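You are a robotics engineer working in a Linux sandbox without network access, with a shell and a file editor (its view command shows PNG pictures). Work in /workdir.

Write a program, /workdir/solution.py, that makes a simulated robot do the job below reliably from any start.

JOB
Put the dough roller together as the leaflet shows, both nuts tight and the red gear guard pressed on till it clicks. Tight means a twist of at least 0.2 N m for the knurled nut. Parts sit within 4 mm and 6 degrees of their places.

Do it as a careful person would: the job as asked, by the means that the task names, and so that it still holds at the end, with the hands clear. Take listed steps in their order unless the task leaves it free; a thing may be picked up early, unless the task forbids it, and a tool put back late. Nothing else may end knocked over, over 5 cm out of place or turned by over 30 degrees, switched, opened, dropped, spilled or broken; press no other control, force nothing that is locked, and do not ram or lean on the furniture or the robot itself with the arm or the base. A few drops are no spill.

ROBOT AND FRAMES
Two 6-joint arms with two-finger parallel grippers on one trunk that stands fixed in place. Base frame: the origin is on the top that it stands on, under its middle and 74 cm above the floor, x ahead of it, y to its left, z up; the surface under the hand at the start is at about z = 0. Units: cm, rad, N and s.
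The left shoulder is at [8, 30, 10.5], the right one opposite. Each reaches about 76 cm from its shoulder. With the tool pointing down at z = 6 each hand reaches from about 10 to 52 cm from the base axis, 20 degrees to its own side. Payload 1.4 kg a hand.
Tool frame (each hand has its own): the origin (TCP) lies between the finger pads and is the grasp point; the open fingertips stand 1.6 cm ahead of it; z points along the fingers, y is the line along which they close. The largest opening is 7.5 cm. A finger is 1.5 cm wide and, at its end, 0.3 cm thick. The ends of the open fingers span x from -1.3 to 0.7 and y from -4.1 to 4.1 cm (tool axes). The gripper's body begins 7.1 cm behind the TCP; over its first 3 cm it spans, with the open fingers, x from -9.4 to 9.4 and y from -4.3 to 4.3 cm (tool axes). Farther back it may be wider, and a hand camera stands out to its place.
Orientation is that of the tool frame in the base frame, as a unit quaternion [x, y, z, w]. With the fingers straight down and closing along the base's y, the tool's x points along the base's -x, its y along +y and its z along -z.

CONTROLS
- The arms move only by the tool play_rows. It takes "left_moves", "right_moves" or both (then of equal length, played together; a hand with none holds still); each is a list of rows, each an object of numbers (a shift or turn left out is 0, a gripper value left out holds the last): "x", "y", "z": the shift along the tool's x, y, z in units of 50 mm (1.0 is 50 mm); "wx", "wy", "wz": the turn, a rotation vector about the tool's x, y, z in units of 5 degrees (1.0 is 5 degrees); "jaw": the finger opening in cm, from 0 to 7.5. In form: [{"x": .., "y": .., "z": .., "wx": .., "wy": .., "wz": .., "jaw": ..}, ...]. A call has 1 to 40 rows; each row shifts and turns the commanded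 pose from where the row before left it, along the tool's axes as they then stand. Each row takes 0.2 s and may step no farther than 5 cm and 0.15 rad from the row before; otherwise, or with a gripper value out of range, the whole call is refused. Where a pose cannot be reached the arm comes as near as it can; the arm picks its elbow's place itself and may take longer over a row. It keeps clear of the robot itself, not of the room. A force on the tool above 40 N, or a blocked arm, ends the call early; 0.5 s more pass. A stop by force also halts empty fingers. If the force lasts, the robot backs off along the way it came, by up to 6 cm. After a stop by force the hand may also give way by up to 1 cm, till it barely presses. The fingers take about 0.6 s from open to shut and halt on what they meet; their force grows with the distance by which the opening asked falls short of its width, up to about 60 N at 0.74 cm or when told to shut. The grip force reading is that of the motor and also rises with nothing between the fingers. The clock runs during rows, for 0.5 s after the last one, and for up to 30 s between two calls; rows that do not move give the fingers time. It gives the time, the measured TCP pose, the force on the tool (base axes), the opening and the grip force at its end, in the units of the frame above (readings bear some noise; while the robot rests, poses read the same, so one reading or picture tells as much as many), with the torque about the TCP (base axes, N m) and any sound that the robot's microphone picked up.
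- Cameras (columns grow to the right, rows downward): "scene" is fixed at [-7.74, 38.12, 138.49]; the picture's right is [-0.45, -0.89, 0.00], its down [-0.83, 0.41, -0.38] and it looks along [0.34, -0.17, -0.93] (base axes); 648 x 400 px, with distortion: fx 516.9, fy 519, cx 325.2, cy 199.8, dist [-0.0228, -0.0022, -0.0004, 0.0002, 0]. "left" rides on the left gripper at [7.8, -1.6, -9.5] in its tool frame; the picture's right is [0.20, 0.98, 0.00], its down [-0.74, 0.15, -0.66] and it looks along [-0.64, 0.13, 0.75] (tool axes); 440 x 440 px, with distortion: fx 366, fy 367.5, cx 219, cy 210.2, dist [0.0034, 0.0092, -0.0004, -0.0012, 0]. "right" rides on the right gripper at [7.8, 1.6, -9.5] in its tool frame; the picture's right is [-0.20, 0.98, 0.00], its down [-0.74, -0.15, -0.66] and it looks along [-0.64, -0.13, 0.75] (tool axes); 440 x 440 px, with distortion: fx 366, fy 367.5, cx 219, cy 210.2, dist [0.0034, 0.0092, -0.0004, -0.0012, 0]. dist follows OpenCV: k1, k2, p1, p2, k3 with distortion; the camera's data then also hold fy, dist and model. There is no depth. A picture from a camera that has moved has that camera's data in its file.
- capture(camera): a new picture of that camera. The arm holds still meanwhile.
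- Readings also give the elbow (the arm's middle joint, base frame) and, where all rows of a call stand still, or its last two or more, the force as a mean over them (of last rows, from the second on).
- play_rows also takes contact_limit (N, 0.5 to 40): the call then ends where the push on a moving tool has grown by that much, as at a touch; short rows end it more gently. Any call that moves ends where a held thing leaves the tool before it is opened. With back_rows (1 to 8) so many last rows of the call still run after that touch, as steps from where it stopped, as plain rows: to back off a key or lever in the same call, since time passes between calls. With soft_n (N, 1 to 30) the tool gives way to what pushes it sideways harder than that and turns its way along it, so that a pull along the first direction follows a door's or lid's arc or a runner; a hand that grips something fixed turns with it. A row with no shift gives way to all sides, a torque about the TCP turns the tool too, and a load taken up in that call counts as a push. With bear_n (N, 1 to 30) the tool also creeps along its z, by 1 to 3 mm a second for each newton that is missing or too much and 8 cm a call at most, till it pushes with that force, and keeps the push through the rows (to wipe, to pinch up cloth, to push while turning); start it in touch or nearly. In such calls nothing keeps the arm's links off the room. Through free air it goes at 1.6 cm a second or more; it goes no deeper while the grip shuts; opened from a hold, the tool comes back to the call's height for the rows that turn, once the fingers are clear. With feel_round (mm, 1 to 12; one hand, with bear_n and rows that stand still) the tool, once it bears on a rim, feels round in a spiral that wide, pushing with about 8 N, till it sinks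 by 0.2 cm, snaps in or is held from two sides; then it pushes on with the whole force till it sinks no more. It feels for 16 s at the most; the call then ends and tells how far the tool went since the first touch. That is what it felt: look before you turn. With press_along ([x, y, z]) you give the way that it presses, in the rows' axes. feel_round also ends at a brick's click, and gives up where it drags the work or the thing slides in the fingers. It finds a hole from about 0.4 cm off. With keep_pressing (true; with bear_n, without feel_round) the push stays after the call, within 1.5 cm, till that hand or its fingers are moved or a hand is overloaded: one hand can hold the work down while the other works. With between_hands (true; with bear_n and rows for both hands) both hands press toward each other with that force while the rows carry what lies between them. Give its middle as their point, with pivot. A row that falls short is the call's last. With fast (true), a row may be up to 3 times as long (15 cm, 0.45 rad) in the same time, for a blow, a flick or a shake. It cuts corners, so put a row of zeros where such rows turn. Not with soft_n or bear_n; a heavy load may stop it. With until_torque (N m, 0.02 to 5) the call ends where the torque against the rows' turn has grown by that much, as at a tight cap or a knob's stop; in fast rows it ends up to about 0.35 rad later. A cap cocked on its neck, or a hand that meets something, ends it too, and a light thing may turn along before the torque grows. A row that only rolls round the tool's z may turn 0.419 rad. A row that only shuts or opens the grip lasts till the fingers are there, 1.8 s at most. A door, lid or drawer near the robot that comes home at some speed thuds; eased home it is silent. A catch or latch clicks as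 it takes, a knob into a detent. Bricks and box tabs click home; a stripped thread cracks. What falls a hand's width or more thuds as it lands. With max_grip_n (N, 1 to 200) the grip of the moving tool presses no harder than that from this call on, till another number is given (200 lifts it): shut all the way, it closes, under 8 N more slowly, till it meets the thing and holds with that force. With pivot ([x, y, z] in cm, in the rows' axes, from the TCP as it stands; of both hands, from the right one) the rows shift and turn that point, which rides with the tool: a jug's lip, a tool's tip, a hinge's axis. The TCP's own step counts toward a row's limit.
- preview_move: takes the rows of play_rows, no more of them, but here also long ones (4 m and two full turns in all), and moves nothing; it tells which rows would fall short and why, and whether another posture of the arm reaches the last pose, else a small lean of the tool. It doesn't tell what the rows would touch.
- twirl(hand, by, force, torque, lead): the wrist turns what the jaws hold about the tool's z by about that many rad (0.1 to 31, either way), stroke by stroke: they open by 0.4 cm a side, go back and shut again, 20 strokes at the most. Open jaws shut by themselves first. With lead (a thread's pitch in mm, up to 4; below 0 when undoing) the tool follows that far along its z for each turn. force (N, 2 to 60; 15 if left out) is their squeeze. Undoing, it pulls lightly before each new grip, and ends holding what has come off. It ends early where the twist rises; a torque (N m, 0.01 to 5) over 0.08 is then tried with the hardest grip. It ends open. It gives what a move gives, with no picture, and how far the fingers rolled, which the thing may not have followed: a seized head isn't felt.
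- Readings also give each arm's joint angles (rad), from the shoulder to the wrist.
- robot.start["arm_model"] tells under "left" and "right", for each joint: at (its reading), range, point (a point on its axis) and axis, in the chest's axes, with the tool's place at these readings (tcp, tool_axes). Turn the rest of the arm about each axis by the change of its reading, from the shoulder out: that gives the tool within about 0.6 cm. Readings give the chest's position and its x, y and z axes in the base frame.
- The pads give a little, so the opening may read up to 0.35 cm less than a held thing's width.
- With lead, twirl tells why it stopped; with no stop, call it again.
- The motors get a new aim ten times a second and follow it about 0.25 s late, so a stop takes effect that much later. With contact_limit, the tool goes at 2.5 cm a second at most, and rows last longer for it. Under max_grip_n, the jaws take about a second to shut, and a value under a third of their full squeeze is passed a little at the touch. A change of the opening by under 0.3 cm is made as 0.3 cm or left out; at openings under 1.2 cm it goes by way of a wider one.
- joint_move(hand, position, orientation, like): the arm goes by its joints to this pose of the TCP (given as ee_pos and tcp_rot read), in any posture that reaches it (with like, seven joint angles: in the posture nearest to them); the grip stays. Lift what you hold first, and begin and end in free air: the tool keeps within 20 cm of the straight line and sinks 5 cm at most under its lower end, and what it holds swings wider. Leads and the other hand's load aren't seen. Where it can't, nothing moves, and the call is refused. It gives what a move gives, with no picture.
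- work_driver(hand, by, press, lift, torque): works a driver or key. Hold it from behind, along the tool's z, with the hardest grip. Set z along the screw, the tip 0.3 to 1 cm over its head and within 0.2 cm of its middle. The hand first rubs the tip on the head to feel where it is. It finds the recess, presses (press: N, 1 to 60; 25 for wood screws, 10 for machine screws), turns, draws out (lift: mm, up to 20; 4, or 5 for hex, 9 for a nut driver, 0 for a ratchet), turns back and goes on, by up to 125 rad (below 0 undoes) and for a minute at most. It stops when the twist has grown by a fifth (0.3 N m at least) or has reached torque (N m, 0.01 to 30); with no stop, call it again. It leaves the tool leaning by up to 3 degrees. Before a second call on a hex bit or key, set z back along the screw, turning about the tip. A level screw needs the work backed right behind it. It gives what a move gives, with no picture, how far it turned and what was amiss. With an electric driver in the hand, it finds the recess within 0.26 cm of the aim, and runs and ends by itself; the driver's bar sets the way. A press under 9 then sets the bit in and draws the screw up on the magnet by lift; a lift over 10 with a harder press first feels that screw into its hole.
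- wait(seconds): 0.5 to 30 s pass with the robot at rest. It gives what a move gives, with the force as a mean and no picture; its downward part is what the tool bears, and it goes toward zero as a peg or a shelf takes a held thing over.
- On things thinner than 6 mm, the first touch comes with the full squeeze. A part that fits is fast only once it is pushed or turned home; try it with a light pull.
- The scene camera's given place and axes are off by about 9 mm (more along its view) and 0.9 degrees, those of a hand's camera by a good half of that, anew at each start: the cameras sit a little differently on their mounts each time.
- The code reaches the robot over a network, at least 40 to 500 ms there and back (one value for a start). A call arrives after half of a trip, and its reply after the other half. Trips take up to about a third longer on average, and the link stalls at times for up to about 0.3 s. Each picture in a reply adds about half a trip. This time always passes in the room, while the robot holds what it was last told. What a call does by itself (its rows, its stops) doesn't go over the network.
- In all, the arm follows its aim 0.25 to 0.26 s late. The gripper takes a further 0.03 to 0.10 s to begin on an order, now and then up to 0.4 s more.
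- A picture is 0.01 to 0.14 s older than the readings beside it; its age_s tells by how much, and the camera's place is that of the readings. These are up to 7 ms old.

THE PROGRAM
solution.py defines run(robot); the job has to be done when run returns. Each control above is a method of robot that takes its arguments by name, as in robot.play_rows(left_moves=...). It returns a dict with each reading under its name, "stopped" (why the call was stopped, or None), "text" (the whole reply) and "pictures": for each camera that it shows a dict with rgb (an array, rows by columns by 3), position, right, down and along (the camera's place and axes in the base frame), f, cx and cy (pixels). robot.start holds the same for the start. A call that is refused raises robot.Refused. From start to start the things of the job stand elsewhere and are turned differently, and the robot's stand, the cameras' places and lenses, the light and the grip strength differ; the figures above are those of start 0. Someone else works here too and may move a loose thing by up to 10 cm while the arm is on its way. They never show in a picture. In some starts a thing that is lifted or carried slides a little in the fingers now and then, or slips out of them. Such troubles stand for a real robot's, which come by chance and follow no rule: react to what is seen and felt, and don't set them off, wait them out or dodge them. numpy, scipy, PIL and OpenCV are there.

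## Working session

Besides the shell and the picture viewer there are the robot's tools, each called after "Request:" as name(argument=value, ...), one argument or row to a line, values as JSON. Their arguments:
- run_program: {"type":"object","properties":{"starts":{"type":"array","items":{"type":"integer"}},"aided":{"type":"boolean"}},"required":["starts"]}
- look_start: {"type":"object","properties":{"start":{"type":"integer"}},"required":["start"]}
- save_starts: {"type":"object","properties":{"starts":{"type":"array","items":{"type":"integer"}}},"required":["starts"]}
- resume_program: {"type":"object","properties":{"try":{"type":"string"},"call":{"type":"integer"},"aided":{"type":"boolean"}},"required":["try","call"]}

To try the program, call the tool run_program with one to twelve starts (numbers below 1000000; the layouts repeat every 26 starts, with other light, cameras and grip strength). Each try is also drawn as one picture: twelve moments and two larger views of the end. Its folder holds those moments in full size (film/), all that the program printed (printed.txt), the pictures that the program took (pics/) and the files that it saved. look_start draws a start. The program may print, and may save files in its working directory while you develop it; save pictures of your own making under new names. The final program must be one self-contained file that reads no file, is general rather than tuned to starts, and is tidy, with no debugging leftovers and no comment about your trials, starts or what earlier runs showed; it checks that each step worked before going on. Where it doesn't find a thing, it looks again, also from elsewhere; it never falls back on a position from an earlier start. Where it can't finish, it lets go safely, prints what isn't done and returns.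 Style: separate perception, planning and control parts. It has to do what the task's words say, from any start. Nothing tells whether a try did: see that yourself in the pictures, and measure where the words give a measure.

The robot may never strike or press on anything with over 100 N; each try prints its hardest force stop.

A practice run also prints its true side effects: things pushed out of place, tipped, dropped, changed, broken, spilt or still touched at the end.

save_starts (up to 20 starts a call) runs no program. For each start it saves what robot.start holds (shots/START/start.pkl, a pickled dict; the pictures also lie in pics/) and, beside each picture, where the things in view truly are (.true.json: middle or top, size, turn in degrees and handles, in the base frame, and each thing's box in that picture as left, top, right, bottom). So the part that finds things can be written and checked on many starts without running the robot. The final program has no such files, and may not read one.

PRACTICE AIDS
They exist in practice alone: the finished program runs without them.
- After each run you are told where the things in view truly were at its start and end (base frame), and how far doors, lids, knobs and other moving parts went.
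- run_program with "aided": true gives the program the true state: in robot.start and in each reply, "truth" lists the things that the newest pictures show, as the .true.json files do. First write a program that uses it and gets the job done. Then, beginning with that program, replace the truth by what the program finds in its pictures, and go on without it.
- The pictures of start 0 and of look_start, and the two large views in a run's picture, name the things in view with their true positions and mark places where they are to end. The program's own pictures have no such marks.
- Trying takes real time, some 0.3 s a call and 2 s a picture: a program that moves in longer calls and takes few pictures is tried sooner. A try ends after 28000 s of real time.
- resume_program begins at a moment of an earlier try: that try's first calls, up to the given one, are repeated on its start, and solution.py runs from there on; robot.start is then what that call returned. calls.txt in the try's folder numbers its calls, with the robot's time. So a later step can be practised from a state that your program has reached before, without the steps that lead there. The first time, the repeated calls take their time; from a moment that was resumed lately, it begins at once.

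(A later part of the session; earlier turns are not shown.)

Request:
run_program(
  starts=[0,1,2,3,4,6,9,15],
)

```text
start 0: the program ran to its end; ended at 963 s after 437 calls; force stops 0; side effects: none; picture: runs/027_start0/film.png
truly, at the start (base frame, cm): roller frame middle [27.2, 17.2, 6.9], turned 6.0 degrees; short bearing middle [44.7, 8.1, 1.2], turned 172.0 degrees; tall bearing middle [12.9, -16.4, 2.1], turned 131.0 degrees; bearing cap middle [31.6, -13.8, 0.6], turned 146.0 degrees; short bearing middle [36.9, -27.8, 1.2], turned 112.0 degrees; tall bearing middle [38.7, -19.5, 2.1], turned 130.0 degrees; bearing cap middle [28.9, -0.5, 0.6], turned 78.0 degrees; plain roll middle [44.7, 39.1, 4.6], turned -78.0 degrees; handwheel roll middle [53.0, 43.2, 4.6], turned -78.0 degrees; feed plate middle [60.1, -13.0, 0.9], turned -74.0 degrees; feed plate middle [56.2, 12.6, 0.9], turned 168.0 degrees; knurled nut middle [17.9, 0.3, 0.9], turned -168.0 degrees; knurled nut middle [24.3, 39.5, 0.9], turned -46.0 degrees; gear guard middle [20.7, 52.4, 6.0], turned -96.0 degrees; roll rest middle [49.0, 41.1, 2.4], turned -78.0 degrees; plate rest middle [48.4, -10.3, 0.6], turned -85.0 degrees
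truly, at the end (base frame, cm): roller frame middle [27.2, 17.2, 6.9], turned 6.0 degrees; bearing cap middle [32.9, 17.8, 11.8], turned -174.0 degrees; tall bearing middle [18.9, 16.3, 9.0], turned -173.0 degrees; bearing cap middle [18.9, 16.4, 11.8], turned 5.0 degrees; plain roll middle [26.9, 17.1, 6.1], turned 6.0 degrees; handwheel roll middle [24.7, 16.8, 10.3], turned 6.0 degrees; feed plate middle [60.1, -13.0, 0.9], turned -74.0 degrees; feed plate middle [56.2, 12.6, 0.9], turned 168.0 degrees; knurled nut middle [19.1, 13.8, 13.2], turned -138.0 degrees; knurled nut middle [40.0, 0.3, 1.2], turned -142.0 degrees; gear guard middle [20.7, 52.4, 6.0], turned -96.0 degrees; roll rest middle [48.6, 39.3, 2.4], turned -79.0 degrees
GAVE UP

start 1: the program ran to its end; ended at 1317 s after 619 calls; force stops 0; side effects: none; picture: runs/027_start1/film.png
truly, at the start (base frame, cm): roller frame middle [35.3, 24.1, 6.9], turned -148.0 degrees; short bearing middle [34.5, -21.0, 1.2], turned -126.0 degrees; tall bearing middle [17.6, 3.5, 2.1], turned 130.0 degrees; bearing cap middle [21.5, -14.3, 0.6], turned -113.0 degrees; short bearing middle [16.0, 26.2, 1.2], turned 20.0 degrees; tall bearing middle [37.4, 1.7, 2.1], turned 155.0 degrees; bearing cap middle [56.5, 22.8, 0.6], turned 153.0 degrees; plain roll middle [44.3, 49.0, 4.6], turned -64.0 degrees; handwheel roll middle [51.4, 55.0, 4.6], turned -64.0 degrees; feed plate middle [49.5, -0.3, 2.1], turned -62.0 degrees; feed plate middle [62.5, 3.9, 1.8], turned -3.0 degrees; knurled nut middle [30.8, 43.5, 0.9], turned -49.0 degrees; knurled nut middle [13.1, 44.3, 0.9], turned -159.0 degrees; gear guard middle [20.8, 52.5, 6.0], turned -166.0 degrees; roll rest middle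 [48.0, 52.0, 2.4], turned -64.0 degrees; rolling pin middle [66.6, -33.0, 2.8], turned 0.0 degrees
truly, at the end (base frame, cm): roller frame middle [35.3, 24.1, 6.9], turned -148.0 degrees; tall bearing middle [30.3, 21.1, 9.0], turned -148.0 degrees; bearing cap middle [30.3, 21.0, 11.8], turned -148.0 degrees; tall bearing middle [42.4, 28.7, 9.0], turned -148.0 degrees; bearing cap middle [42.4, 28.6, 11.8], turned 32.0 degrees; plain roll middle [35.6, 24.4, 6.1], turned -148.0 degrees; handwheel roll middle [37.5, 25.5, 10.3], turned -148.0 degrees; feed plate middle [39.9, 19.3, 8.3], turned -148.0 degrees; feed plate middle [32.8, 30.3, 8.3], turned -148.0 degrees; knurled nut middle [41.0, 30.7, 13.2], turned -104.0 degrees; knurled nut middle [29.0, 23.2, 13.2], turned -35.0 degrees; gear guard middle [27.8, 19.4, 7.4], turned -148.0 degrees; roll rest middle [47.7, 50.7, 2.4], turned -67.0 degrees

start 2: the program ran to its end; ended at 1575 s after 732 calls; force stops 0; side effects: none; picture: runs/027_start2/film.png
truly, at the start (base frame, cm): roller frame middle [26.8, 9.1, 6.9], turned 94.0 degrees; short bearing middle [10.8, -16.8, 1.2], turned 168.0 degrees; tall bearing middle [12.5, -8.3, 2.1], turned 11.0 degrees; bearing cap middle [30.5, -12.8, 0.6], turned 98.0 degrees; short bearing middle [58.2, -5.7, 1.2], turned -170.0 degrees; tall bearing middle [20.4, -26.3, 2.1], turned 69.0 degrees; bearing cap middle [41.7, -20.7, 0.6], turned 36.0 degrees; plain roll middle [33.7, 39.2, 4.6], turned -96.0 degrees; handwheel roll middle [42.9, 40.4, 4.6], turned -96.0 degrees; feed plate middle [51.3, -19.7, 1.5], turned 7.0 degrees; feed plate middle [49.9, 11.8, 0.9], turned -117.0 degrees; knurled nut middle [24.4, 46.3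, 0.9], turned 149.0 degrees; gear guard middle [55.3, 28.5, 6.0], turned 31.0 degrees; roll rest middle [38.4, 39.7, 2.4], turned -96.0 degrees; plate rest middle [44.6, -10.0, 0.6], turned -90.0 degrees; rolling pin middle [66.6, -43.0, 2.8], turned 0.0 degrees
truly, at the end (base frame, cm): roller frame middle [27.1, 4.0, 6.9], turned 95.0 degrees; tall bearing middle [26.6, 9.9, 9.0], turned 95.0 degrees; bearing cap middle [26.5, 9.8, 11.8], turned 95.0 degrees; bearing cap middle [27.7, -4.3, 11.8], turned 95.0 degrees; plain roll middle [27.1, 3.6, 6.1], turned 95.0 degrees; handwheel roll middle [27.3, 1.4, 10.3], turned 95.0 degrees; feed plate middle [55.7, -15.3, 1.7], turned -13.0 degrees; feed plate middle [49.9, 11.8, 0.9], turned -117.0 degrees; knurled nut middle [29.1, 10.0, 13.2], turned 68.0 degrees; knurled nut middle [30.3, -4.1, 13.2], turned 171.0 degrees; gear guard middle [20.9, 68.1, 1.3], turned -174.0 degrees; roll rest middle [38.2, 39.2, 2.4], turned -98.0 degrees
GAVE UP

start 3: the program ran to its end; ended at 1445 s after 713 calls; force stops 0; side effects: none; picture: runs/027_start3/film.png
truly, at the start (base frame, cm): roller frame middle [29.1, 38.1, 6.9], turned -89.0 degrees; short bearing middle [10.3, 45.5, 1.2], turned -170.0 degrees; tall bearing middle [5.6, 15.6, 2.1], turned -82.0 degrees; bearing cap middle [26.9, 1.5, 0.6], turned 131.0 degrees; short bearing middle [11.3, 21.7, 1.2], turned -155.0 degrees; tall bearing middle [11.0, -2.8, 2.1], turned 135.0 degrees; bearing cap middle [35.3, -9.5, 0.6], turned 52.0 degrees; plain roll middle [34.9, 63.7, 4.6], turned -82.0 degrees; handwheel roll middle [43.5, 67.1, 4.6], turned -82.0 degrees; feed plate middle [50.2, 9.4, 2.0], turned 31.0 degrees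; feed plate middle [48.0, 29.5, 0.9], turned 64.0 degrees; knurled nut middle [22.0, 69.6, 0.9], turned -155.0 degrees; knurled nut middle [12.0, 55.5, 0.9], turned -93.0 degrees; gear guard middle [27.4, 68.1, 6.0], turned -171.0 degrees; rolling pin middle [61.6, -23.0, 2.8], turned 0.0 degrees; plate rest middle [44.8, 7.1, 0.6], turned -82.0 degrees
truly, at the end (base frame, cm): roller frame middle [29.0, 41.0, 6.9], turned -89.0 degrees; bearing cap middle [29.1, 35.2, 11.8], turned 91.0 degrees; tall bearing middle [29.1, 35.1, 9.0], turned -89.0 degrees; bearing cap middle [28.8, 49.4, 11.8], turned 91.0 degrees; plain roll middle [29.1, 41.4, 6.1], turned -89.0 degrees; handwheel roll middle [28.9, 43.7, 10.3], turned -89.0 degrees; feed plate middle [50.9, 8.8, 2.1], turned 44.0 degrees; feed plate middle [35.6, 42.5, 8.3], turned 91.0 degrees; knurled nut middle [26.6, 35.1, 13.2], turned -134.0 degrees; knurled nut middle [26.3, 49.3, 13.2], turned -139.0 degrees; gear guard middle [29.2, 32.1, 7.4], turned -88.0 degrees; roll rest middle [38.9, 64.5, 2.4], turned -83.0 degrees
GAVE UP

start 4: the program ran to its end; ended at 353 s after 165 calls; force stops 0; side effects: none; picture: runs/027_start4/film.png
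truly, at the start (base frame, cm): roller frame middle [24.9, 39.9, 6.9], turned 6.0 degrees; short bearing middle [25.4, 13.6, 1.2], turned 50.0 degrees; tall bearing middle [27.5, 23.0, 2.1], turned 64.0 degrees; bearing cap middle [20.0, 2.0, 0.6], turned -115.0 degrees; short bearing middle [30.2, 2.3, 1.2], turned -130.0 degrees; tall bearing middle [35.1, 21.5, 2.1], turned -121.0 degrees; bearing cap middle [44.7, -6.6, 0.6], turned -163.0 degrees; plain roll middle [33.0, 62.1, 4.6], turned -86.0 degrees; handwheel roll middle [41.8, 65.0, 4.6], turned -86.0 degrees; feed plate middle [58.2, 35.5, 0.9], turned -160.0 degrees; feed plate middle [51.7, -1.4, 1.6], turned -124.0 degrees; knurled nut middle [62.9, 44.3, 0.9], turned 158.0 degrees; gear guard middle [24.0, 65.6, 6.0], turned -25.0 degrees; roll rest middle [37.6, 63.5, 2.4], turned -86.0 degrees; rolling pin middle [66.6, -23.0, 2.8], turned 0.0 degrees; plate rest middle [49.4, 10.2, 0.6], turned -85.0 degrees
truly, at the end (base frame, cm): roller frame middle [24.9, 39.9, 6.9], turned 6.0 degrees; short bearing middle [16.7, 39.0, 5.7], turned -174.0 degrees; tall bearing middle [27.5, 23.0, 2.1], turned 64.0 degrees; bearing cap middle [20.0, 2.0, 0.6], turned -115.0 degrees; tall bearing middle [30.8, 40.5, 9.0], turned -174.0 degrees; bearing cap middle [44.7, -6.6, 0.6], turned -163.0 degrees; plain roll middle [22.7, 39.6, 6.1], turned -174.0 degrees; handwheel roll middle [41.8, 65.0, 4.6], turned -86.0 degrees; feed plate middle [58.2, 35.5, 0.9], turned -160.0 degrees; feed plate middle [51.7, -1.4, 1.6], turned -124.0 degrees; knurled nut middle [62.9, 44.3, 0.9], turned 158.0 degrees; knurled nut middle [9.1, 51.1, 0.9], turned -117.0 degrees; gear guard middle [24.0, 65.6, 6.0], turned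 -25.0 degrees; roll rest middle [37.6, 63.5, 2.4], turned -86.0 degrees
GAVE UP

start 6: the program ran to its end; ended at 875 s after 365 calls; force stops 0; side effects: none; picture: runs/027_start6/film.png
truly, at the start (base frame, cm): roller frame middle [33.4, 23.8, 6.9], turned -2.0 degrees; short bearing middle [14.5, -26.4, 1.2], turned 162.0 degrees; tall bearing middle [41.7, -15.4, 2.1], turned 18.0 degrees; bearing cap middle [52.9, 1.3, 0.6], turned -18.0 degrees; short bearing middle [15.2, -1.3, 1.2], turned 25.0 degrees; tall bearing middle [4.9, 13.9, 2.1], turned -107.0 degrees; bearing cap middle [25.1, -22.5, 0.6], turned 133.0 degrees; plain roll middle [27.2, 50.9, 4.6], turned -84.0 degrees; handwheel roll middle [35.9, 54.0, 4.6], turned -84.0 degrees; feed plate middle [29.5, -19.9, 1.7], turned -66.0 degrees; feed plate middle [43.0, 5.8, 0.9], turned 172.0 degrees; knurled nut middle [14.6, 26.8, 0.9], turned -174.0 degrees; knurled nut middle [49.8, 29.7, 0.9], turned 2.0 degrees; gear guard middle [19.9, 52.4, 6.0], turned -25.0 degrees; rolling pin middle [61.6, -38.0, 2.8], turned 0.0 degrees; plate rest middle [39.6, -5.0, 0.6], turned -90.0 degrees
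truly, at the end (base frame, cm): roller frame middle [33.4, 23.8, 6.9], turned -2.0 degrees; tall bearing middle [39.3, 23.5, 9.0], turned -2.0 degrees; bearing cap middle [52.9, 1.3, 0.6], turned -18.0 degrees; short bearing middle [25.1, 24.0, 5.7], turned 178.0 degrees; tall bearing middle [24.9, 24.0, 9.0], turned 178.0 degrees; bearing cap middle [25.0, 24.1, 11.8], turned -1.0 degrees; plain roll middle [31.2, 23.8, 6.1], turned 178.0 degrees; handwheel roll middle [31.0, 23.8, 10.3], turned -2.0 degrees; feed plate middle [26.3, 1.8, 0.9], turned 69.0 degrees; feed plate middle [43.0, 5.8, 0.9], turned 172.0 degrees; knurled nut middle [18.0, 16.3, 0.9], turned 18.0 degrees; knurled nut middle [49.8, 29.7, 0.9], turned 2.0 degrees; gear guard middle [19.9, 52.4, 6.0], turned -25.0 degrees; roll rest middle [31.3, 52.3, 2.4], turned -84.0 degrees
GAVE UP

start 9: the program ran to its end; ended at 1298 s after 544 calls; force stops 0; side effects: none; picture: runs/027_start9/film.png
truly, at the start (base frame, cm): roller frame middle [22.8, -18.9, 6.9], turned 95.0 degrees; short bearing middle [21.8, -38.7, 1.2], turned 112.0 degrees; tall bearing middle [39.4, -19.9, 2.1], turned 152.0 degrees; bearing cap middle [27.8, -38.2, 0.6], turned 2.0 degrees; short bearing middle [10.5, -43.2, 1.2], turned -66.0 degrees; tall bearing middle [17.8, -50.8, 2.1], turned -8.0 degrees; bearing cap middle [42.7, -54.8, 0.6], turned -165.0 degrees; plain roll middle [34.5, 11.3, 4.6], turned -68.0 degrees; handwheel roll middle [42.0, 16.8, 4.6], turned -68.0 degrees; feed plate middle [41.2, -43.3, 1.8], turned 66.0 degrees; feed plate middle [54.2, -29.9, 0.9], turned 179.0 degrees; knurled nut middle [27.2, -1.3, 0.9], turned 87.0 degrees; knurled nut middle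 [45.5, -18.5, 0.9], turned -77.0 degrees; gear guard middle [13.3, 14.1, 6.0], turned -102.0 degrees; roll rest middle [38.3, 14.0, 2.4], turned -68.0 degrees; plate rest middle [50.1, -43.3, 0.6], turned -113.0 degrees
truly, at the end (base frame, cm): roller frame middle [22.8, -18.9, 6.9], turned 95.0 degrees; bearing cap middle [23.6, -27.3, 11.8], turned 94.0 degrees; tall bearing middle [23.6, -27.2, 9.0], turned 95.0 degrees; bearing cap middle [22.3, -13.0, 11.8], turned -85.0 degrees; plain roll middle [22.8, -19.1, 6.1], turned 95.0 degrees; handwheel roll middle [23.1, -21.2, 10.3], turned 95.0 degrees; feed plate middle [29.6, -19.6, 8.3], turned 95.0 degrees; feed plate middle [16.4, -20.8, 8.3], turned 95.0 degrees; knurled nut middle [24.9, -12.9, 13.2], turned -38.0 degrees; knurled nut middle [26.0, -27.0, 13.2], turned -94.0 degrees; gear guard middle [22.1, -10.0, 7.4], turned 95.0 degrees; plate rest middle [50.1, -43.3, 0.6], turned -113.0 degrees

start 15: the program ran to its end; ended at 1425 s after 667 calls; force stops 0; side effects: roller guard is still touched; picture: runs/027_start15/film.png
truly, at the start (base frame, cm): roller frame middle [35.8, 28.1, 6.9], turned -91.0 degrees; short bearing middle [49.6, 18.3, 1.2], turned 85.0 degrees; tall bearing middle [16.2, -3.6, 2.1], turned 177.0 degrees; bearing cap middle [19.5, 15.3, 0.6], turned 4.0 degrees; short bearing middle [27.7, 8.9, 1.2], turned -82.0 degrees; tall bearing middle [22.7, 5.1, 2.1], turned 13.0 degrees; bearing cap middle [23.7, -14.9, 0.6], turned 136.0 degrees; plain roll middle [43.5, 54.8, 4.6], turned -107.0 degrees; handwheel roll middle [52.8, 54.3, 4.6], turned -107.0 degrees; feed plate middle [37.5, -16.9, 0.9], turned 157.0 degrees; feed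 plate middle [54.1, -6.1, 2.1], turned -76.0 degrees; knurled nut middle [34.4, 53.4, 0.9], turned -3.0 degrees; knurled nut middle [32.7, 48.5, 0.9], turned -89.0 degrees; gear guard middle [19.3, 53.8, 6.0], turned -160.0 degrees; rolling pin middle [66.6, -33.0, 2.8], turned 0.0 degrees; roll rest middle [48.2, 54.4, 2.4], turned -107.0 degrees
truly, at the end (base frame, cm): roller frame middle [35.8, 28.2, 6.9], turned -91.0 degrees; bearing cap middle [35.8, 36.5, 11.8], turned 90.0 degrees; bearing cap middle [35.7, 22.2, 11.8], turned -91.0 degrees; plain roll middle [35.9, 28.5, 6.1], turned -91.0 degrees; handwheel roll middle [35.9, 30.8, 10.3], turned -90.0 degrees; feed plate middle [47.8, -13.2, 0.9], turned -158.0 degrees; feed plate middle [59.5, -4.0, 1.5], turned -100.0 degrees; knurled nut middle [33.4, 36.5, 13.2], turned -14.0 degrees; knurled nut middle [33.3, 22.3, 13.2], turned 35.0 degrees; gear guard middle [20.5, 60.1, 20.5], turned 58.0 degrees; roll rest middle [47.9, 53.7, 2.4], turned -108.0 degrees
GAVE UP
```

```bash
cd /workdir && cat > dev/lg.sh <<'EOF'
#!/bin/sh
# lg.sh run_dir [width]: setbacks with the carry before them
grep -a "^==\|Setback\|DROP\|END\|Not done\|assembled\|Traceback\|Error\|  #[0-9]* - " /workdir/runs/$1/log.txt | sed 's/ grip .*//; s/ {.*//; s/  */ /g' | awk '/^==/{h=$0;next}{if(h){print h;h=""};print}' | cut -c1-${2:-130}
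EOF
for s in 0 1 2 3 4 6 9 15; do echo "--- $s"; dev/lg.sh 027_start$s; done
```

```text
--- 0
== #258 t490 carry nut left cost 2.8 final from [ 23.8 39.9 -0.1 -97.6 0.1] to [19. 14. 12.4 86.4 0. ]
 #286 - nut [19.2 13.9 13.4 6.3 1.2]
Setback: the nut is not to be seen on the frame
== #394 t824 carry nut right cost 5.2 final from [ 39.9 0.7 -0.1 130. 25.2] to [ 33.1 15.6 12.4 -113.4 0. ]
Setback: the nut is not under the hand
 #403 - nut [ 39.9 0.7 -0.1 130. 25.2]
Setback: the nut is not where it was
== #408 t864 carry nut left cost 3.6 final from [ 40. 0.9 -0.6 115.7 5.8] to [ 33.1 15.6 12.4 106.6 0. ]
Setback: the nut is not under the hand
 #414 - nut [ 40. 0.9 -0.6 115.7 5.8]
== #416 t893 carry nut left cost 3.6 final from [ 40. 0.9 -0.6 106.5 5.8] to [ 33.1 15.6 12.4 106.6 0. ]
Setback: the nut is not under the hand
 #426 - nut [ 40. 0.9 -0.6 106.5 5.8]
Setback: the nut is not where it was
== #432 t941 carry nut left cost 3.6 final from [40. 1.1 -0.7 89.8 6.2] to [ 33.1 15.6 12.4 106.6 0. ]
Setback: the nut is not under the hand
Not done: gave up (dev)
END calls 437 pics 150 t 962.8 cpu 94
--- 1
== #432 t936 carry guard left cost 3.3 final from [ 20.4 52.7 0.2 -165. 1.1] to [ 27.7 19.5 1.4 -147.4 0. ]
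Setback: the guard does not click
== #493 t1048 carry guard left cost 3.1 final from [ 18.2 12.2 0.2 -120. 0.5] to [ 27.7 19.5 1.4 -147.4 0. ]
 #500 DROP guard [ 18.1 13. 3.1 -120.8 3.7] in frame [21.8 0.3 3.1 26.6 3.7]
Setback: the guard slipped out of the fingers
== #579 t1218 carry plate left cost 2.5 final from [43.9 7.8 0.4 27.3 0.4] to [ 32.7 30.6 7.4 -147.4 0. ]
The dough roller is assembled.
END calls 619 pics 199 t 1317.4 cpu 138
--- 2
== #214 t417 carry cap right cost 3.2 final from [ 41.6 -20.9 -0.3 -143.6 2.2] to [ 27.6 0.8 11.2 -85.5 0. ]
 #235 - plate [ 51.5 -20.1 -0. 9.2 0. ]
== #442 t992 carry guard left cost 4.9 final from [ 55.1 29. 0. -149.1 0.8] to [26.2 18. 1.4 94.6 0. ]
Setback: the guard does not click
== #496 t1076 carry guard left cost 3.6 final from [ 39.9 21.5 -0.1 -175.2 1.3] to [26.2 18. 1.4 94.6 0. ]
Setback: the guard does not click
 #557 - guard [ 22.2 50.2 -1.3 -72.1 0.3]
== #576 t1225 carry guard left cost 8.0 stop from [ 27.5 42.6 1.7 110.5 90.4] to [ 26. 44. 0. -16.9 0. ]
 #591 - guard [ 26.5 43.9 0. -16.6 1.7]
== #593 t1258 carry guard left cost 3.3 final from [ 38.8 40.3 1.1 142.8 90.8] to [26.2 18. 1.4 94.6 0. ]
Setback: the guard does not go in
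 #648 - frame [27.1 7.8 0. 94.4 0. ]
== #673 t1446 carry guard left cost 7.8 stop from [ 9.2 54.6 1.5 143.5 90.6] to [30. 64. 0. 71.3 0. ]
 #691 - guard [30.5 64.6 -0.5 71.5 1.6]
Setback: the guard is not where it was
 #698 - guard [ 17.9 54.5 -0. -23.6 0. ]
Setback: the guard is not where it was
== #703 t1510 carry guard left cost 7.7 stop from [26.8 61.6 1.2 -8.4 90.6] to [ 44. 64. 1.2 101.5 90. ]
Setback: the guard is not under the hand
== #728 t1565 carry guard left cost 4.7 final from [ 27.5 65.4 0.5 146.1 5.8] to [26.2 12.8 1.4 94.7 0. ]
Setback: the guard is not under the hand
Not done: gave up (dev)
END calls 732 pics 234 t 1574.9 cpu 160
--- 3
== #339 t683 carry nut left cost 3.3 final from [22.2 69.9 0.7 -2.6 1.5] to [ 27.2 32.1 12.4 -168.3 0. ]
Setback: the nut is not under the hand
== #348 t705 carry nut left cost 3.9 final from [ 22.5 69.9 1. -11.8 1.7] to [ 27.2 32.1 12.4 -168.3 0. ]
Setback: the nut is not under the hand
== #463 t1017 carry guard left cost 6.8 final from [27.4 68.3 0.8 9.2 2.4] to [ 29.8 29.1 1.4 -88.2 0. ]
Setback: the guard does not go in
== #520 t1150 carry guard left cost 3.4 final from [33.1 20.6 -0. 53.9 1.1] to [ 29.8 29.1 1.4 -88.2 0. ]
Setback: the guard does not click
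== #563 t1223 carry guard left cost 4.1 final from [ 28. 18. 0. 168.9 1.5] to [ 29.8 29.1 1.4 -88.2 0. ]
Setback: the guard does not click
== #609 t1289 carry guard left cost 3.8 final from [34.1 19.8 0. 54.1 1.2] to [ 29.8 29.1 1.4 -88.3 0. ]
Setback: the guard does not click
 #650 - frame [ 29.5 39.3 0. -88.3 0. ]
== #709 t1434 carry plate left cost 6.4 final from [ 48.9 9.7 -0.5 -148. 16.5] to [ 22.8 42.1 7.4 -88.6 0. ]
Setback: the plate is not under the hand
Not done: gave up (dev)
END calls 713 pics 227 t 1445.0 cpu 132
--- 4
== #112 t224 carry tall bearing left cost 3.1 final from [ 35.6 20.9 -0. -121.1 1. ] to [ 31.2 40.4 6.9 -174.2 0. ]
Setback: no way to bring the tall bearing to its place
Setback: no way to bring the tall bearing to its place
Setback: no way to bring the tall bearing to its place
Setback: no way to bring the tall bearing to its place
Setback: no way to bring the tall bearing to its place
Setback: no way to bring the tall bearing to its place
Setback: no way to bring the tall bearing to its place
Not done: gave up (dev)
END calls 165 pics 65 t 352.8 cpu 67
--- 6
== #15 t43 carry nut left cost 11.1 stop from [ 14.1 28.8 1.6 -129.9 1.5] to [18. 16. 0. 67.4 0. ]
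Setback: the nut is not under the hand
== #24 t77 carry nut left cost 12.7 stop from [ 13.8 28.8 1.5 -126.2 1.1] to [18. 16. 0. 67.4 0. ]
Setback: the nut is not under the hand
== #32 t108 carry nut left cost 12.2 stop from [ 13.9 28.9 1.9 -127.4 1.9] to [18. 16. 0. 67.4 0. ]
Setback: the nut is not under the hand
== #40 t139 carry nut left cost 11.6 stop from [ 14. 29. 1.8 -130. 2.3] to [18. 16. 0. 67.4 0. ]
Setback: the nut is not under the hand
== #48 t171 carry nut left cost 13.4 stop from [ 14. 28.9 1.8 -117.9 2.1] to [18. 16. 0. 67.4 0. ]
Setback: the nut is not under the hand
== #130 t356 carry plain roll left cost 6.6 stop from [ 26.7 52.2 4.9 -83.6 15. ] to [ 8. 62. 2.1 165.5 0.7]
 #145 - nut [ 14. 28.9 1.8 -117.9 2.1]
== #148 t396 carry nut left cost 13.3 stop from [ 14.3 27.1 0.3 -112.2 0.4] to [18. 16. 0. 67.4 0. ]
Setback: the fingers do not get round the nut
== #329 t804 carry cap left cost 3.4 final from [ 18.3 -11.9 0.2 67.8 2.1] to [25. 24. 11.2 -1.7 0. ]
Setback: no way to bring the cap to its place
Not done: gave up (dev)
END calls 365 pics 131 t 875.4 cpu 147
--- 9
== #524 t1252 carry plate right cost 3.1 final from [ 54.4 -29. 0.1 0.3 0.2] to [ 16.4 -20.8 7.4 -83.6 0. ]
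The dough roller is assembled.
END calls 544 pics 170 t 1297.3 cpu 113
--- 15
== #417 t906 carry guard left cost 3.3 final from [ 18.8 54.3 0.5 -159.6 1.1] to [ 35.4 19.3 1.4 -90.5 0. ]
Setback: the guard does not click
== #463 t986 carry guard left cost 2.7 final from [ 25.7 11.9 0.2 -114.7 0.3] to [ 35.4 19.3 1.4 -90.5 0. ]
Setback: the guard does not click
 #530 - guard [26.6 12. -0.2 65.9 2.2]
== #532 t1131 carry guard left cost 8.5 stop from [ 27.8 11.7 1.7 -57.6 77.7] to [ 28. -2. 1.2 -25.1 90. ]
Setback: the guard does not sit well between the fingers
== #579 t1240 carry guard left cost 3.4 final from [26.2 11.1 0.2 12.2 0.7] to [ 34.6 19.1 1.4 -91.8 0. ]
Setback: the left arm fell short
Setback: the left arm fell short
 #620 - plate [ 37.6 -17.1 -0. 156.1 0. ]
 #620 - plate [ 54.7 -6.5 -0. 101. 0. ]
 #620 - plate rest [47.2 -2.9 -0. 66.6 0. ]
== #626 t1325 carry plate left cost 3.9 final from [ 35.5 -16.9 1.1 -2.5 1.3] to [41.5 29.1 7.4 88.2 0. ]
Setback: the fingers do not get round the plate
 #640 - plate [ 34.9 -17. 1. -3.3 2. ]
== #642 t1364 carry plate left cost 4.0 final from [ 37.9 -16.6 0.9 -175.7 1.6] to [ 41.5 29.1 7.4 -91.8 0. ]
Setback: the fingers do not get round the plate
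 #655 - plate [ 37.8 -16.6 0.9 -175.7 1.6]
== #657 t1402 carry plate left cost 5.7 final from [ 45.8 -13.8 0.7 19.8 1.5] to [28.3 29.5 7.4 88.2 0. ]
Setback: the fingers do not get round the plate
Not done: gave up (dev)
END calls 667 pics 196 t 1424.8 cpu 131
```

```bash
cd /workdir && awk '/== #432 /,/== #493/' runs/027_start1/log.txt | cut -c1-150 | grep -v "max_grip_n': 200" | head -60; echo ------; awk '/== #5[0-4][0-9] .*guard/,/carry plate/' runs/027_start1/log.txt | cut -c1-170 | grep -v "max_grip_n': 200\|held" | head -50
```

```text
== #432 t936 carry guard left cost 3.3 final from [  20.4   52.7    0.2 -165.     1.1] to [  27.7   19.5    1.4 -147.4    0. ] grip [  0.8   0.   12.1
  #434 thing guard True 0.84/523 [  20.4   52.7    0.2 -165.     1.2]
  #439 held True 0.83/410 [   1.37   -0.05   11.95 -179.02    0.65   16.52]
  #441 held True 0.83/412 [   1.37   -0.05   11.95 -179.02    0.65   16.52]
     off z3.2 [-0.06  0.09  1.59] 0.8deg frame 0.69/485 F [ 1.2 -0.2 -0.1]
  #443 held True 0.82/408 [   1.41   -0.07   11.74 -179.14   -0.02   15.81]
     off z3.2 [ 0.21 -0.24  0.12] 1.1deg frame 0.67/419 F [ 0.9 -0.1  1.2]
  #445 held True 0.83/412 [   1.39   -0.06   11.88 -179.22    0.09   15.39]
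     off z3.2 [-0.09 -0.22 -0.35] 0.6deg frame 0.67/412 F [ 0.7 -0.6  0.3]
  #446 held True 0.82/412 [   1.39   -0.06   11.88 -179.22    0.09   15.39]
     off z3.2 [ 2.51 -0.21 -0.35] 0.6deg frame 0.68/404 F [ 0.7 -0.6  0.3]
  #448 held True 0.84/412 [   1.39   -0.06   11.88 -179.22    0.09   15.39]
     off z3.2 [ 2.05 -0.32 -0.3 ] 3.8deg frame 0.67/429 F [-2.2 -1.9 -0.6]
  #450 held True 0.84/412 [   1.39   -0.06   11.88 -179.22    0.09   15.39]
     off z3.2 [ 2.03 -0.31 -0.29] 3.9deg frame 0.68/431 F [-4.8 -1.5 -4. ]
  #452 held True 0.82/412 [   1.39   -0.06   11.88 -179.22    0.09   15.39]
     off z3.2 [-0.65  0.35  0.28] 1.6deg frame 0.64/476 F [-2.9 -3.4 -1.3]
  #454 tap 
  #455 held True 0.83/412 [   1.39   -0.06   11.88 -179.22    0.09   15.39]
     off z1.9 [-0.54 -0.04  1.12] 1.2deg frame 0.64/471 F [-0.8 -2.2  8. ]
  #456 tap 
  #457 held True 0.83/412 [   1.39   -0.06   11.88 -179.22    0.09   15.39]
     off z1.9 [-0.79 -0.34  1.13] 2.5deg frame 0.64/458 F [-0.3 -0.5  8.1]
  #458 tap 0.6
  #459 held True 0.81/412 [   1.39   -0.06   11.88 -179.22    0.09   15.39]
     off z1.9 [-0.86  0.11  1.18] 4.3deg frame 0.62/454 F [-2.4  0.4  6.7]
  #460 tap 
  #461 held True 0.80/412 [   1.39   -0.06   11.88 -179.22    0.09   15.39]
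     off z1.9 [-0.87  0.22  1.17] 3.9deg frame 0.62/465 F [ 1.2 -2.4  8.1]
  #462 tap 
  #463 held True 0.79/412 [   1.39   -0.06   11.88 -179.22    0.09   15.39]
     off z1.9 [-0.42 -0.01  1.18] 4.6deg frame 0.62/473 F [-0.1 -1.8  7. ]
  #464 tap 0.6
  #465 held True 0.83/412 [   1.39   -0.06   11.88 -179.22    0.09   15.39]
     off z1.9 [0.07 0.05 0.25] 4.5deg frame 0.65/423 F [ 0.7 -1.9 -0.9]
  #466 press [26.37 18.26 13.74] [ 1.7 -1.5 -0.1]
  #467 press [26.38 18.31 13.48] [ 0.2 -1.1  3.2]
  #468 press [26.38 18.33 13.44] [-0.3 -0.4  5.9]
  #469 press [26.31 18.38 13.44] [ 1.2 -1.1  8.4]
  #470 press [26.28 18.42 13.39] [-0.3 -0.3 12.1]
  #471 press [26.23 18.44 13.38] [-1.1  0.  15.2]
  #472 press [26.18 18.52 13.37] [-1.7 -2.1 18.7]
  #473 press [26.17 18.53 13.36] [-0.7 -1.4 20.6]
  #474 press [26.1  18.56 13.35] [-2.  -1.1 24.6]
  #475 press [25.9  18.65 13.06] [-1.9 -0.8 26.1]
  #476 press [25.94 18.68 12.97] [-3.  -0.9 29.2]
  #477 press [26.03 18.69 12.92] [-4.2 -1.2 30.6]
  #478 press [26.08 18.73 12.89] [-3.7 -1.  33.8]
  #479 press [26.08 18.74 12.84] [-3.8  0.4 35.8]
  #480 felt miss [0.41 0.53 0.27] [-4.9  1.7 -2.8]
  #481 felt miss [1.04 0.19 0.01] [-0.4  0.9 -0.1]
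Setback: the guard does not click
  #481 free_hands
  #482 felt miss [-0.54  0.22 -0.25] [ 1.2 -2.3  0.7]
  #484 held True 0.83/410 [  1.83   0.25  11.81 177.61  -0.12 -19.74]
  #486 l {'contact_limit': 6} STOP:row 4 (left hand): touch [18.13, 11.98, 12.1] F [-0.9, -0.4, 0.2] M [0.0, 0.02, 0.04] o 5.55 
  #487 l {'contact_limit': 6} STOP:row 3 (left hand): touch [18.09, 12.08, 12.12] F [-0.2, 0.3, 0.1] M [0.0, 0.01, 0.01] o 5.55 
SAVED 490 t1042 cpu 93
  #493 recognise guard True 0.78/548 [  18.2   12.2    0.2 -120.     0.5]
== #493 t1048 carry guard left cost 3.1 final from [  18.2   12.2    0.2 -120.     0.5] to [  27.7   19.5    1.4 -147.4    0. ] grip [  0.3   0.   11.
------
== #505 t1078 carry guard left cost 3.2 final from [17.6 11.1  0.3 64.4  1.3] to [  27.7   19.5    1.4 -147.4    0. ] grip [   0.6    0.    11.3   -0.  -170.    -0. ] 5.6
  #507 thing guard True 0.62/601 [17.8 11.3  0.2 64.6  0.9]
     off z3.2 [ 0.41 -0.04  1.43] 0.6deg frame 0.70/157 F [-0.9 -0.5  0.6]
     off z3.2 [-0.09 -0.21 -0.13] 0.6deg frame 0.68/128 F [-0.9 -1.1  1. ]
     off z3.2 [ 2.52 -0.23 -0.12] 0.6deg frame 0.69/127 F [-0.9 -1.1  1. ]
     off z3.2 [ 0.13 -0.05 -0.08] 0.7deg frame 0.60/272 F [-0.1 -0.9 -1.1]
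  #520 tap 
     off z1.9 [-0.27  0.28  0.96] 0.5deg frame 0.58/273 F [-0.5 -2.   7.9]
  #522 tap 
     off z1.9 [ 0.1  -0.07  0.17] 0.3deg frame 0.61/258 F [ 0.2 -1.   1.2]
  #524 press [27.16 18.53 13.03] [ 0.5 -0.6  0.3]
  #525 press [27.09 18.54 12.89] [-0.2  0.4  1.8]
  #526 press [27.04 18.55 12.87] [0.2 0.5 5.1]
  #527 press [27.07 18.64 12.85] [-0.8 -1.5  8.9]
  #528 press [27.1  18.72 12.82] [-3.  -1.  12.4]
  #529 l {}  [27.09, 18.7, 12.71] F [-2.1, -3.0, 15.4] M [0.4, 0.81, 0.22] o 5.53 {'heard': 'snap'}
  #529 press [27.09 18.7  12.71] [-2.1 -3.  15.4]
  #533 frame l 0.61/314 [  36.1   25.1   -0.  -147.2    0.4]
  #533 thing guard True 0.67/308 [  27.5   19.3    1.  -147.1    1.2]
     off_seat [ 0.25  0.17 -0.38  0.29 -0.78  0.04]
SAVED 533 t1123 cpu 102
  #537 recognise plate True 0.70/559 [ 62.1   4.3   0.8 177.7   7.8]
  #537 recognise plate True 0.82/263 [ 49.3   0.1   1.2 119.1   0.5]
== #537 t1141 carry plate left cost 3.8 final from [ 49.3   0.1   1.2 -60.9   0.5] to [  39.9   19.5    7.4 -147.4    0. ] grip [  -5.6   -0.2    2.4 -122.   122.    10.7
```

```bash
cd /workdir && cat > dev/sec.sh <<'EOF'
#!/bin/sh
# sec.sh run call [lines]: the log of the carry that begins at that call
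awk -v p="^== #$2 " '$0~p{f=1;print;next} f&&/^==/{exit} f' /workdir/runs/$1/log.txt | grep -av "max_grip_n': 200\|SAVED\|free_hands" | sed "s/  */ /g; s/\[ /[/g; s/ \]/]/g; s/ frame 0\.\([0-9]*\)/ fr\1/; s/{'contact_limit': \([0-9]*\)}/lim\1/; s/STOP:row \([0-9]*\) ([a-z ]*):/r\1/" | awk '/ held True/{k=$0; sub(/.*\[/,"",k); if(k==last)next; last=k} {print}' | cut -c1-170 | head -${3:-70}
EOF
chmod +x dev/sec.sh; dev/sec.sh 027_start2 442 40; dev/sec.sh 027_start3 520 40;  dev/sec.sh 027_start15 417 40; dev/sec.sh 027_start15 463 40
```

```text
== #442 t992 carry guard left cost 4.9 final from [55.1 29. 0. -149.1 0.8] to [26.2 18. 1.4 94.6 0.] grip [0.9 0. 11.3 173.9 0. -46.6] 5.6
 #444 thing guard True 0.81/351 [55.4 29. -0.1 -148.9 1.2]
 #450 held True 0.76/300 [4.75 0.04 10.59 174.43 0.27 -42.43]
 off z3.2 [0.28 -0.13 1.25] 0.6deg fr76/360 F [-2.2 0.1 -3.3]
 #454 held True 0.75/297 [4.85 0.06 10.51 173.91 -0.38 -42.68]
 off z3.2 [0.13 -0.04 0.05] 0.5deg fr75/353 F [0.5 0.2 2.]
 off z3.2 [2.73 -0.04 0.05] 0.5deg fr75/356 F [0.5 0.2 2.]
 off z3.2 [2.28 0.2 -0.12] 4.0deg fr75/327 F [-3.1 5.3 0.5]
 #459 held True 0.77/298 [4.73 0.09 10.54 173.98 -0.95 -41.65]
 off z3.2 [2.19 0.24 -0.19] 3.8deg fr75/328 F [-1.4 9.7 3.5]
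 off z3.2 [2.24 0.29 -0.21] 4.0deg fr74/332 F [-1.5 11.6 2.8]
 #463 tap 
 off z1.9 [2.41 0.38 0.57] 4.8deg fr73/352 F [-0.9 20.9 8.]
 #465 l lim8 r5 touch [25.38, 20.45, 13.69] F [0.2, 0.7, 0.0] M [0.12, 0.05, -0.02] o 5.51 
 #466 l lim8 r6 touch [25.49, 20.4, 13.25] F [0.3, 0.3, 0.1] M [0.09, 0.01, 0.03] o 5.51 
 #467 l lim8 r7 touch [25.55, 20.38, 13.16] F [0.9, 1.4, -1.5] M [0.02, -0.02, -0.02] o 5.51 
 off z1.9 [3.48 0.64 -0.14] 6.9deg fr74/352 F [0.9 1.4 -1.5]
 #469 press [25.78 20.23 12.87] [2.5 1.8 3.4]
 #470 press [25.69 20.29 12.46] [0.1 0.5 2.]
 #471 press [25.67 20.4 11.93] [-1.2 0.5 -1.6]
 #472 press [25.64 20.37 11.71] [1. 0.8 3.7]
 #473 press [25.64 20.38 11.69] [0.5 0.9 5.6]
 #474 press [25.55 20.42 11.65] [-0.7 1. 8.7]
 #475 press [25.54 20.42 11.62] [-0.2 0.6 12.9]
 #476 press [25.48 20.47 11.6] [-0.8 1.6 14.]
 #477 press [25.44 20.49 11.57] [-1.6 2.3 18.3]
 #478 press [25.4 20.51 11.5] [-1.7 2.6 21.6]
 #479 press [25.35 20.49 11.33] [-1.3 2.9 24.2]
 #480 press [25.29 20.45 11.25] [-1.3 3.7 25.5]
 #481 press [25.25 20.24 11.1] [-1.5 4.4 27.2]
 #482 press [25.3 20.08 11.03] [-2.2 3.2 30.9]
 #483 felt miss [-0.41 1.26 -0.47] [-1. 2.6 -1.6]
 #484 felt miss [0.24 -1.08 0.13] [0.1 0. 0.5]
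Setback: the guard does not click
 #487 held True 0.75/281 [5.52 -0.02 10.12 172.63 -1.67 -49.12]
 #489 l lim6 r6 touch [39.6, 21.24, 11.85] F [-0.7, 0.2, -0.8] M [-0.02, 0.03, 0.01] o 5.51 
 #490 l lim6 r3 touch [39.67, 21.33, 11.86] F [0.3, -0.2, -0.1] M [-0.02, 0.0, 0.03] o 5.51 
 #496 recognise guard True 0.82/367 [39.9 21.5 -0.1 -175.2 1.3]
== #520 t1150 carry guard left cost 3.4 final from [33.1 20.6 -0. 53.9 1.1] to [29.8 29.1 1.4 -88.2 0.] grip [0.3 0. 9.6 0. 180. 0.] 5.6
 #522 thing guard True 0.78/601 [33.2 20.7 0. 54. 0.3]
 #527 held True 0.78/419 [0.3 -0.03 9.46 0.21 -179.53 -0.34]
 off z3.2 [0.19 0.24 1.44] 0.4deg fr05/65 F [2.6 -0.6 1.2]
 off z3.2 [-0.05 -0.18 -0.05] 0.4deg fr05/50 F [1.6 -0.3 0.6]
 off z3.2 [2.54 -0.18 -0.05] 0.5deg fr07/67 F [1.6 -0.3 0.6]
 off z3.2 [0.02 -0. -0.14] 0.4deg fr16/189 F [2.4 -2.3 0.3]
 #535 tap 
 off z1.9 [-0.12 0.11 0.19] 0.7deg fr15/184 F [-0.2 0.8 -0.1]
 #537 press [29.5 29.17 10.85] [-1.8 0.4 -1.6]
 #538 press [29.5 29.27 10.59] [-0.2 -0.2 1.8]
 #539 press [29.47 29.24 10.59] [1.2 -0.2 5.]
 #540 press [29.49 29.28 10.57] [1.1 -1. 10.2]
 #541 press [29.48 29.24 10.56] [2.3 -2. 12.6]
 #542 press [29.44 29.28 10.57] [2.3 -2.9 15.5]
 #543 press [29.38 29.25 10.58] [0.1 -1.8 18.2]
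 #544 press [29.35 29.26 10.58] [0.9 -3.4 21.6]
 #545 press [29.25 29.29 10.5] [0.3 -3.3 24.1]
 #546 press [29.17 29.27 10.4] [-0.3 -4.3 26.5]
 #547 press [29.11 29.32 10.22] [-0.8 -4.7 30.8]
 #548 press [29.15 29.32 10.18] [0. -4.7 32.8]
 #549 press [29.12 29.34 10.17] [-1.4 -5. 35.1]
Setback: the guard does not click
 #554 held True 0.79/415 [0.29 -0.11 9.43 0.1 -179.56 -1.06]
 #556 l lim6 r7 touch [27.7, 18.47, 9.5] F [-0.3, 0.9, -0.3] M [0.01, 0.02, -0.01] o 5.53 
 #557 l lim6 r4 touch [27.67, 18.59, 9.54] F [-2.0, 0.2, -1.1] M [0.0, 0.03, 0.04] o 5.53 
 #563 recognise guard True 0.80/343 [28. 18. 0. 168.9 1.5]
== #417 t906 carry guard left cost 3.3 final from [18.8 54.3 0.5 -159.6 1.1] to [35.4 19.3 1.4 -90.5 0.] grip [0.5 0. 12. 180. 0. 0.] 5.6
 #419 thing guard True 0.84/548 [18.8 54.3 0.5 -159.6 1.3]
 #424 held True 0.86/406 [-0.52 0. 11.9 180. 0. -0.11]
 #426 held True 0.83/402 [-0.5 0.01 11.84 179.89 -0.5 -0.49]
 off z3.2 [-0.07 0.07 1.4] 0.6deg fr74/431 F [3.3 -1.9 1.4]
 off z3.2 [0.02 -0.1 -0.27] 0.7deg fr71/402 F [4.4 -2. 2.]
 off z3.2 [2.62 -0.11 -0.27] 0.7deg fr71/404 F [4.4 -2. 2.]
 off z3.2 [0.2 0.01 0.01] 0.2deg fr70/558 F [1.5 -1. 0.3]
 #432 tap 
 off z1.9 [-0.24 -0.09 1.07] 1.2deg fr69/574 F [1.4 1.3 8.1]
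 #434 tap 
 off z1.9 [0.16 0.08 0.13] 0.3deg fr71/510 F [0.1 -0.4 -0.2]
 #436 press [35.53 17.88 14.05] [2.3 -0.5 4.1]
 #437 press [35.47 17.87 14.01] [1.5 -0.2 5.9]
 #438 press [35.41 17.96 13.99] [1.1 -0.5 4.7]
 #439 press [35.35 17.84 13.86] [1.7 -1. 9.]
 #440 press [35.37 17.89 13.82] [1.2 -0.8 12.1]
 #441 press [35.28 17.87 13.78] [1.1 0.2 12.7]
 #442 press [35.29 17.89 13.76] [0.7 -0.6 15.3]
 #443 press [35.2 17.95 13.72] [-0.8 0.5 18.1]
 #444 press [35.07 17.93 13.71] [-1. 2.6 19.7]
 #445 press [35.04 17.92 13.7] [-0.2 2.3 22.1]
 #446 press [34.99 17.92 13.64] [-0.4 2.9 24.8]
 #447 press [34.83 17.94 13.5] [-2.4 2.5 26.3]
 #448 press [34.75 17.93 13.22] [-1.3 3.5 27.5]
 #449 press [34.76 17.91 13.18] [-1.5 3.9 29.7]
Setback: the guard does not click
 #454 held True 0.84/420 [-0.74 0. 12.27 179.95 -0.31 1.74]
 #456 l lim6 r6 touch [25.56, 11.09, 12.25] F [0.7, 0.2, -0.4] M [-0.01, 0.01, 0.01] o 5.49 
 #457 l lim6 r3 touch [25.47, 11.07, 12.25] F [0.7, 0.0, -0.9] M [0.01, 0.02, 0.01] o 5.49 
 #463 recognise guard True 0.78/548 [25.7 11.9 0.2 -114.7 0.3]
== #463 t986 carry guard left cost 2.7 final from [25.7 11.9 0.2 -114.7 0.3] to [35.4 19.3 1.4 -90.5 0.] grip [0.3 0. 11.2 0. 180. 0.] 5.6
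 #465 thing guard True 0.41/601 [25.9 12.7 0.2 -115.5 3.3]
 #470 held True 0.35/487 [0.32 0. 11.46 0. 179.68 0.]
 #472 held True 0.50/385 [0.19 0.24 11.58 1.88 179.54 -1.9]
 off z3.2 [-0.28 0.2 1.29] 1.5deg fr76/93 F [-0.5 0.5 -2.1]
 off z3.2 [0. 0.12 0.17] 0.8deg fr73/83 F [-2.7 0.6 -1.8]
 off z3.2 [2.59 0.12 0.17] 0.8deg fr73/83 F [-2.7 0.6 -1.8]
 off z3.2 [1.34 0.11 -0.25] 2.0deg fr64/121 F [1.6 -4.3 1.5]
 off z3.2 [1.23 0.05 -0.25] 1.9deg fr64/121 F [1.3 -5. -0.4]
 off z3.2 [1.19 0.1 -0.23] 2.0deg fr63/130 F [0.7 -6.4 -1.4]
 #483 tap 
 off z1.9 [1.19 0.66 0.65] 2.7deg fr45/130 F [0.8 -7.7 3.]
 #485 tap 
 off z1.9 [1.45 0.87 1.15] 5.6deg fr55/109 F [1.3 -11.5 4.2]
 #487 tap 0.6
 off z1.9 [1.93 0.99 1.31] 9.5deg fr49/101 F [-2.4 -11.8 1.2]
 #489 tap 
 off z1.9 [1.76 0.79 1.47] 8.7deg fr38/129 F [-0.1 -13.8 3.4]
 #491 tap 
 off z1.9 [2.15 0.81 1.81] 12.6deg fr40/100 F [0.9 -16.8 6.5]
 #493 tap 0.6
 #494 held True 0.59/204 [-0.01 0.16 11.85 2.14 179.56 -1.52]
 off z1.9 [3.23 0.82 2.69] 17.7deg fr48/155 F [-1.4 -15.9 7.9]
 #495 tap 
 #496 held True 0.59/212 [-0.56 0.16 11.98 1.86 177.25 -1.58]
 off z1.9 [2.19 0.29 3.01] 17.9deg fr54/143 F [0. -15. 12.2]
 #497 tap 
 #498 held True 0.51/225 [-1.36 0.19 11.86 1.36 171.87 -1.74]
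 off z1.9 [2.09 0.41 4.7] 25.5deg fr57/250 F [-1.6 -17. 15.8]
 #499 tap 0.6
 #500 held False 0.26/409 [-1.36 0.19 11.86 1.36 171.87 -1.74]
 off z1.9 [-11.39 -3.24 2.81] 9.3deg fr59/284 F [1.2 -1.3 6.9]
 #501 tap 
 #502 held True 0.41/372 [1.48 0.23 12.51 -1.09 -178.98 1.74]
 off z1.9 [-15.51 -5.09 2.47] 9.3deg fr43/392 F [1.1 -1.6 8.8]
 #503 tap 
 #504 held False 0.33/286 [1.48 0.23 12.51 -1.09 -178.98 1.74]
 off z1.9 [-1.35 -0.03 -0.71] 10.1deg fr67/190 F [-1. -0.9 -1.1]
 #505 press [35.28 16.54 12.6] [0.7 -0.9 1.2]
 #506 press [35.11 16.57 12.27] [4.7 -3.5 1.3]
```

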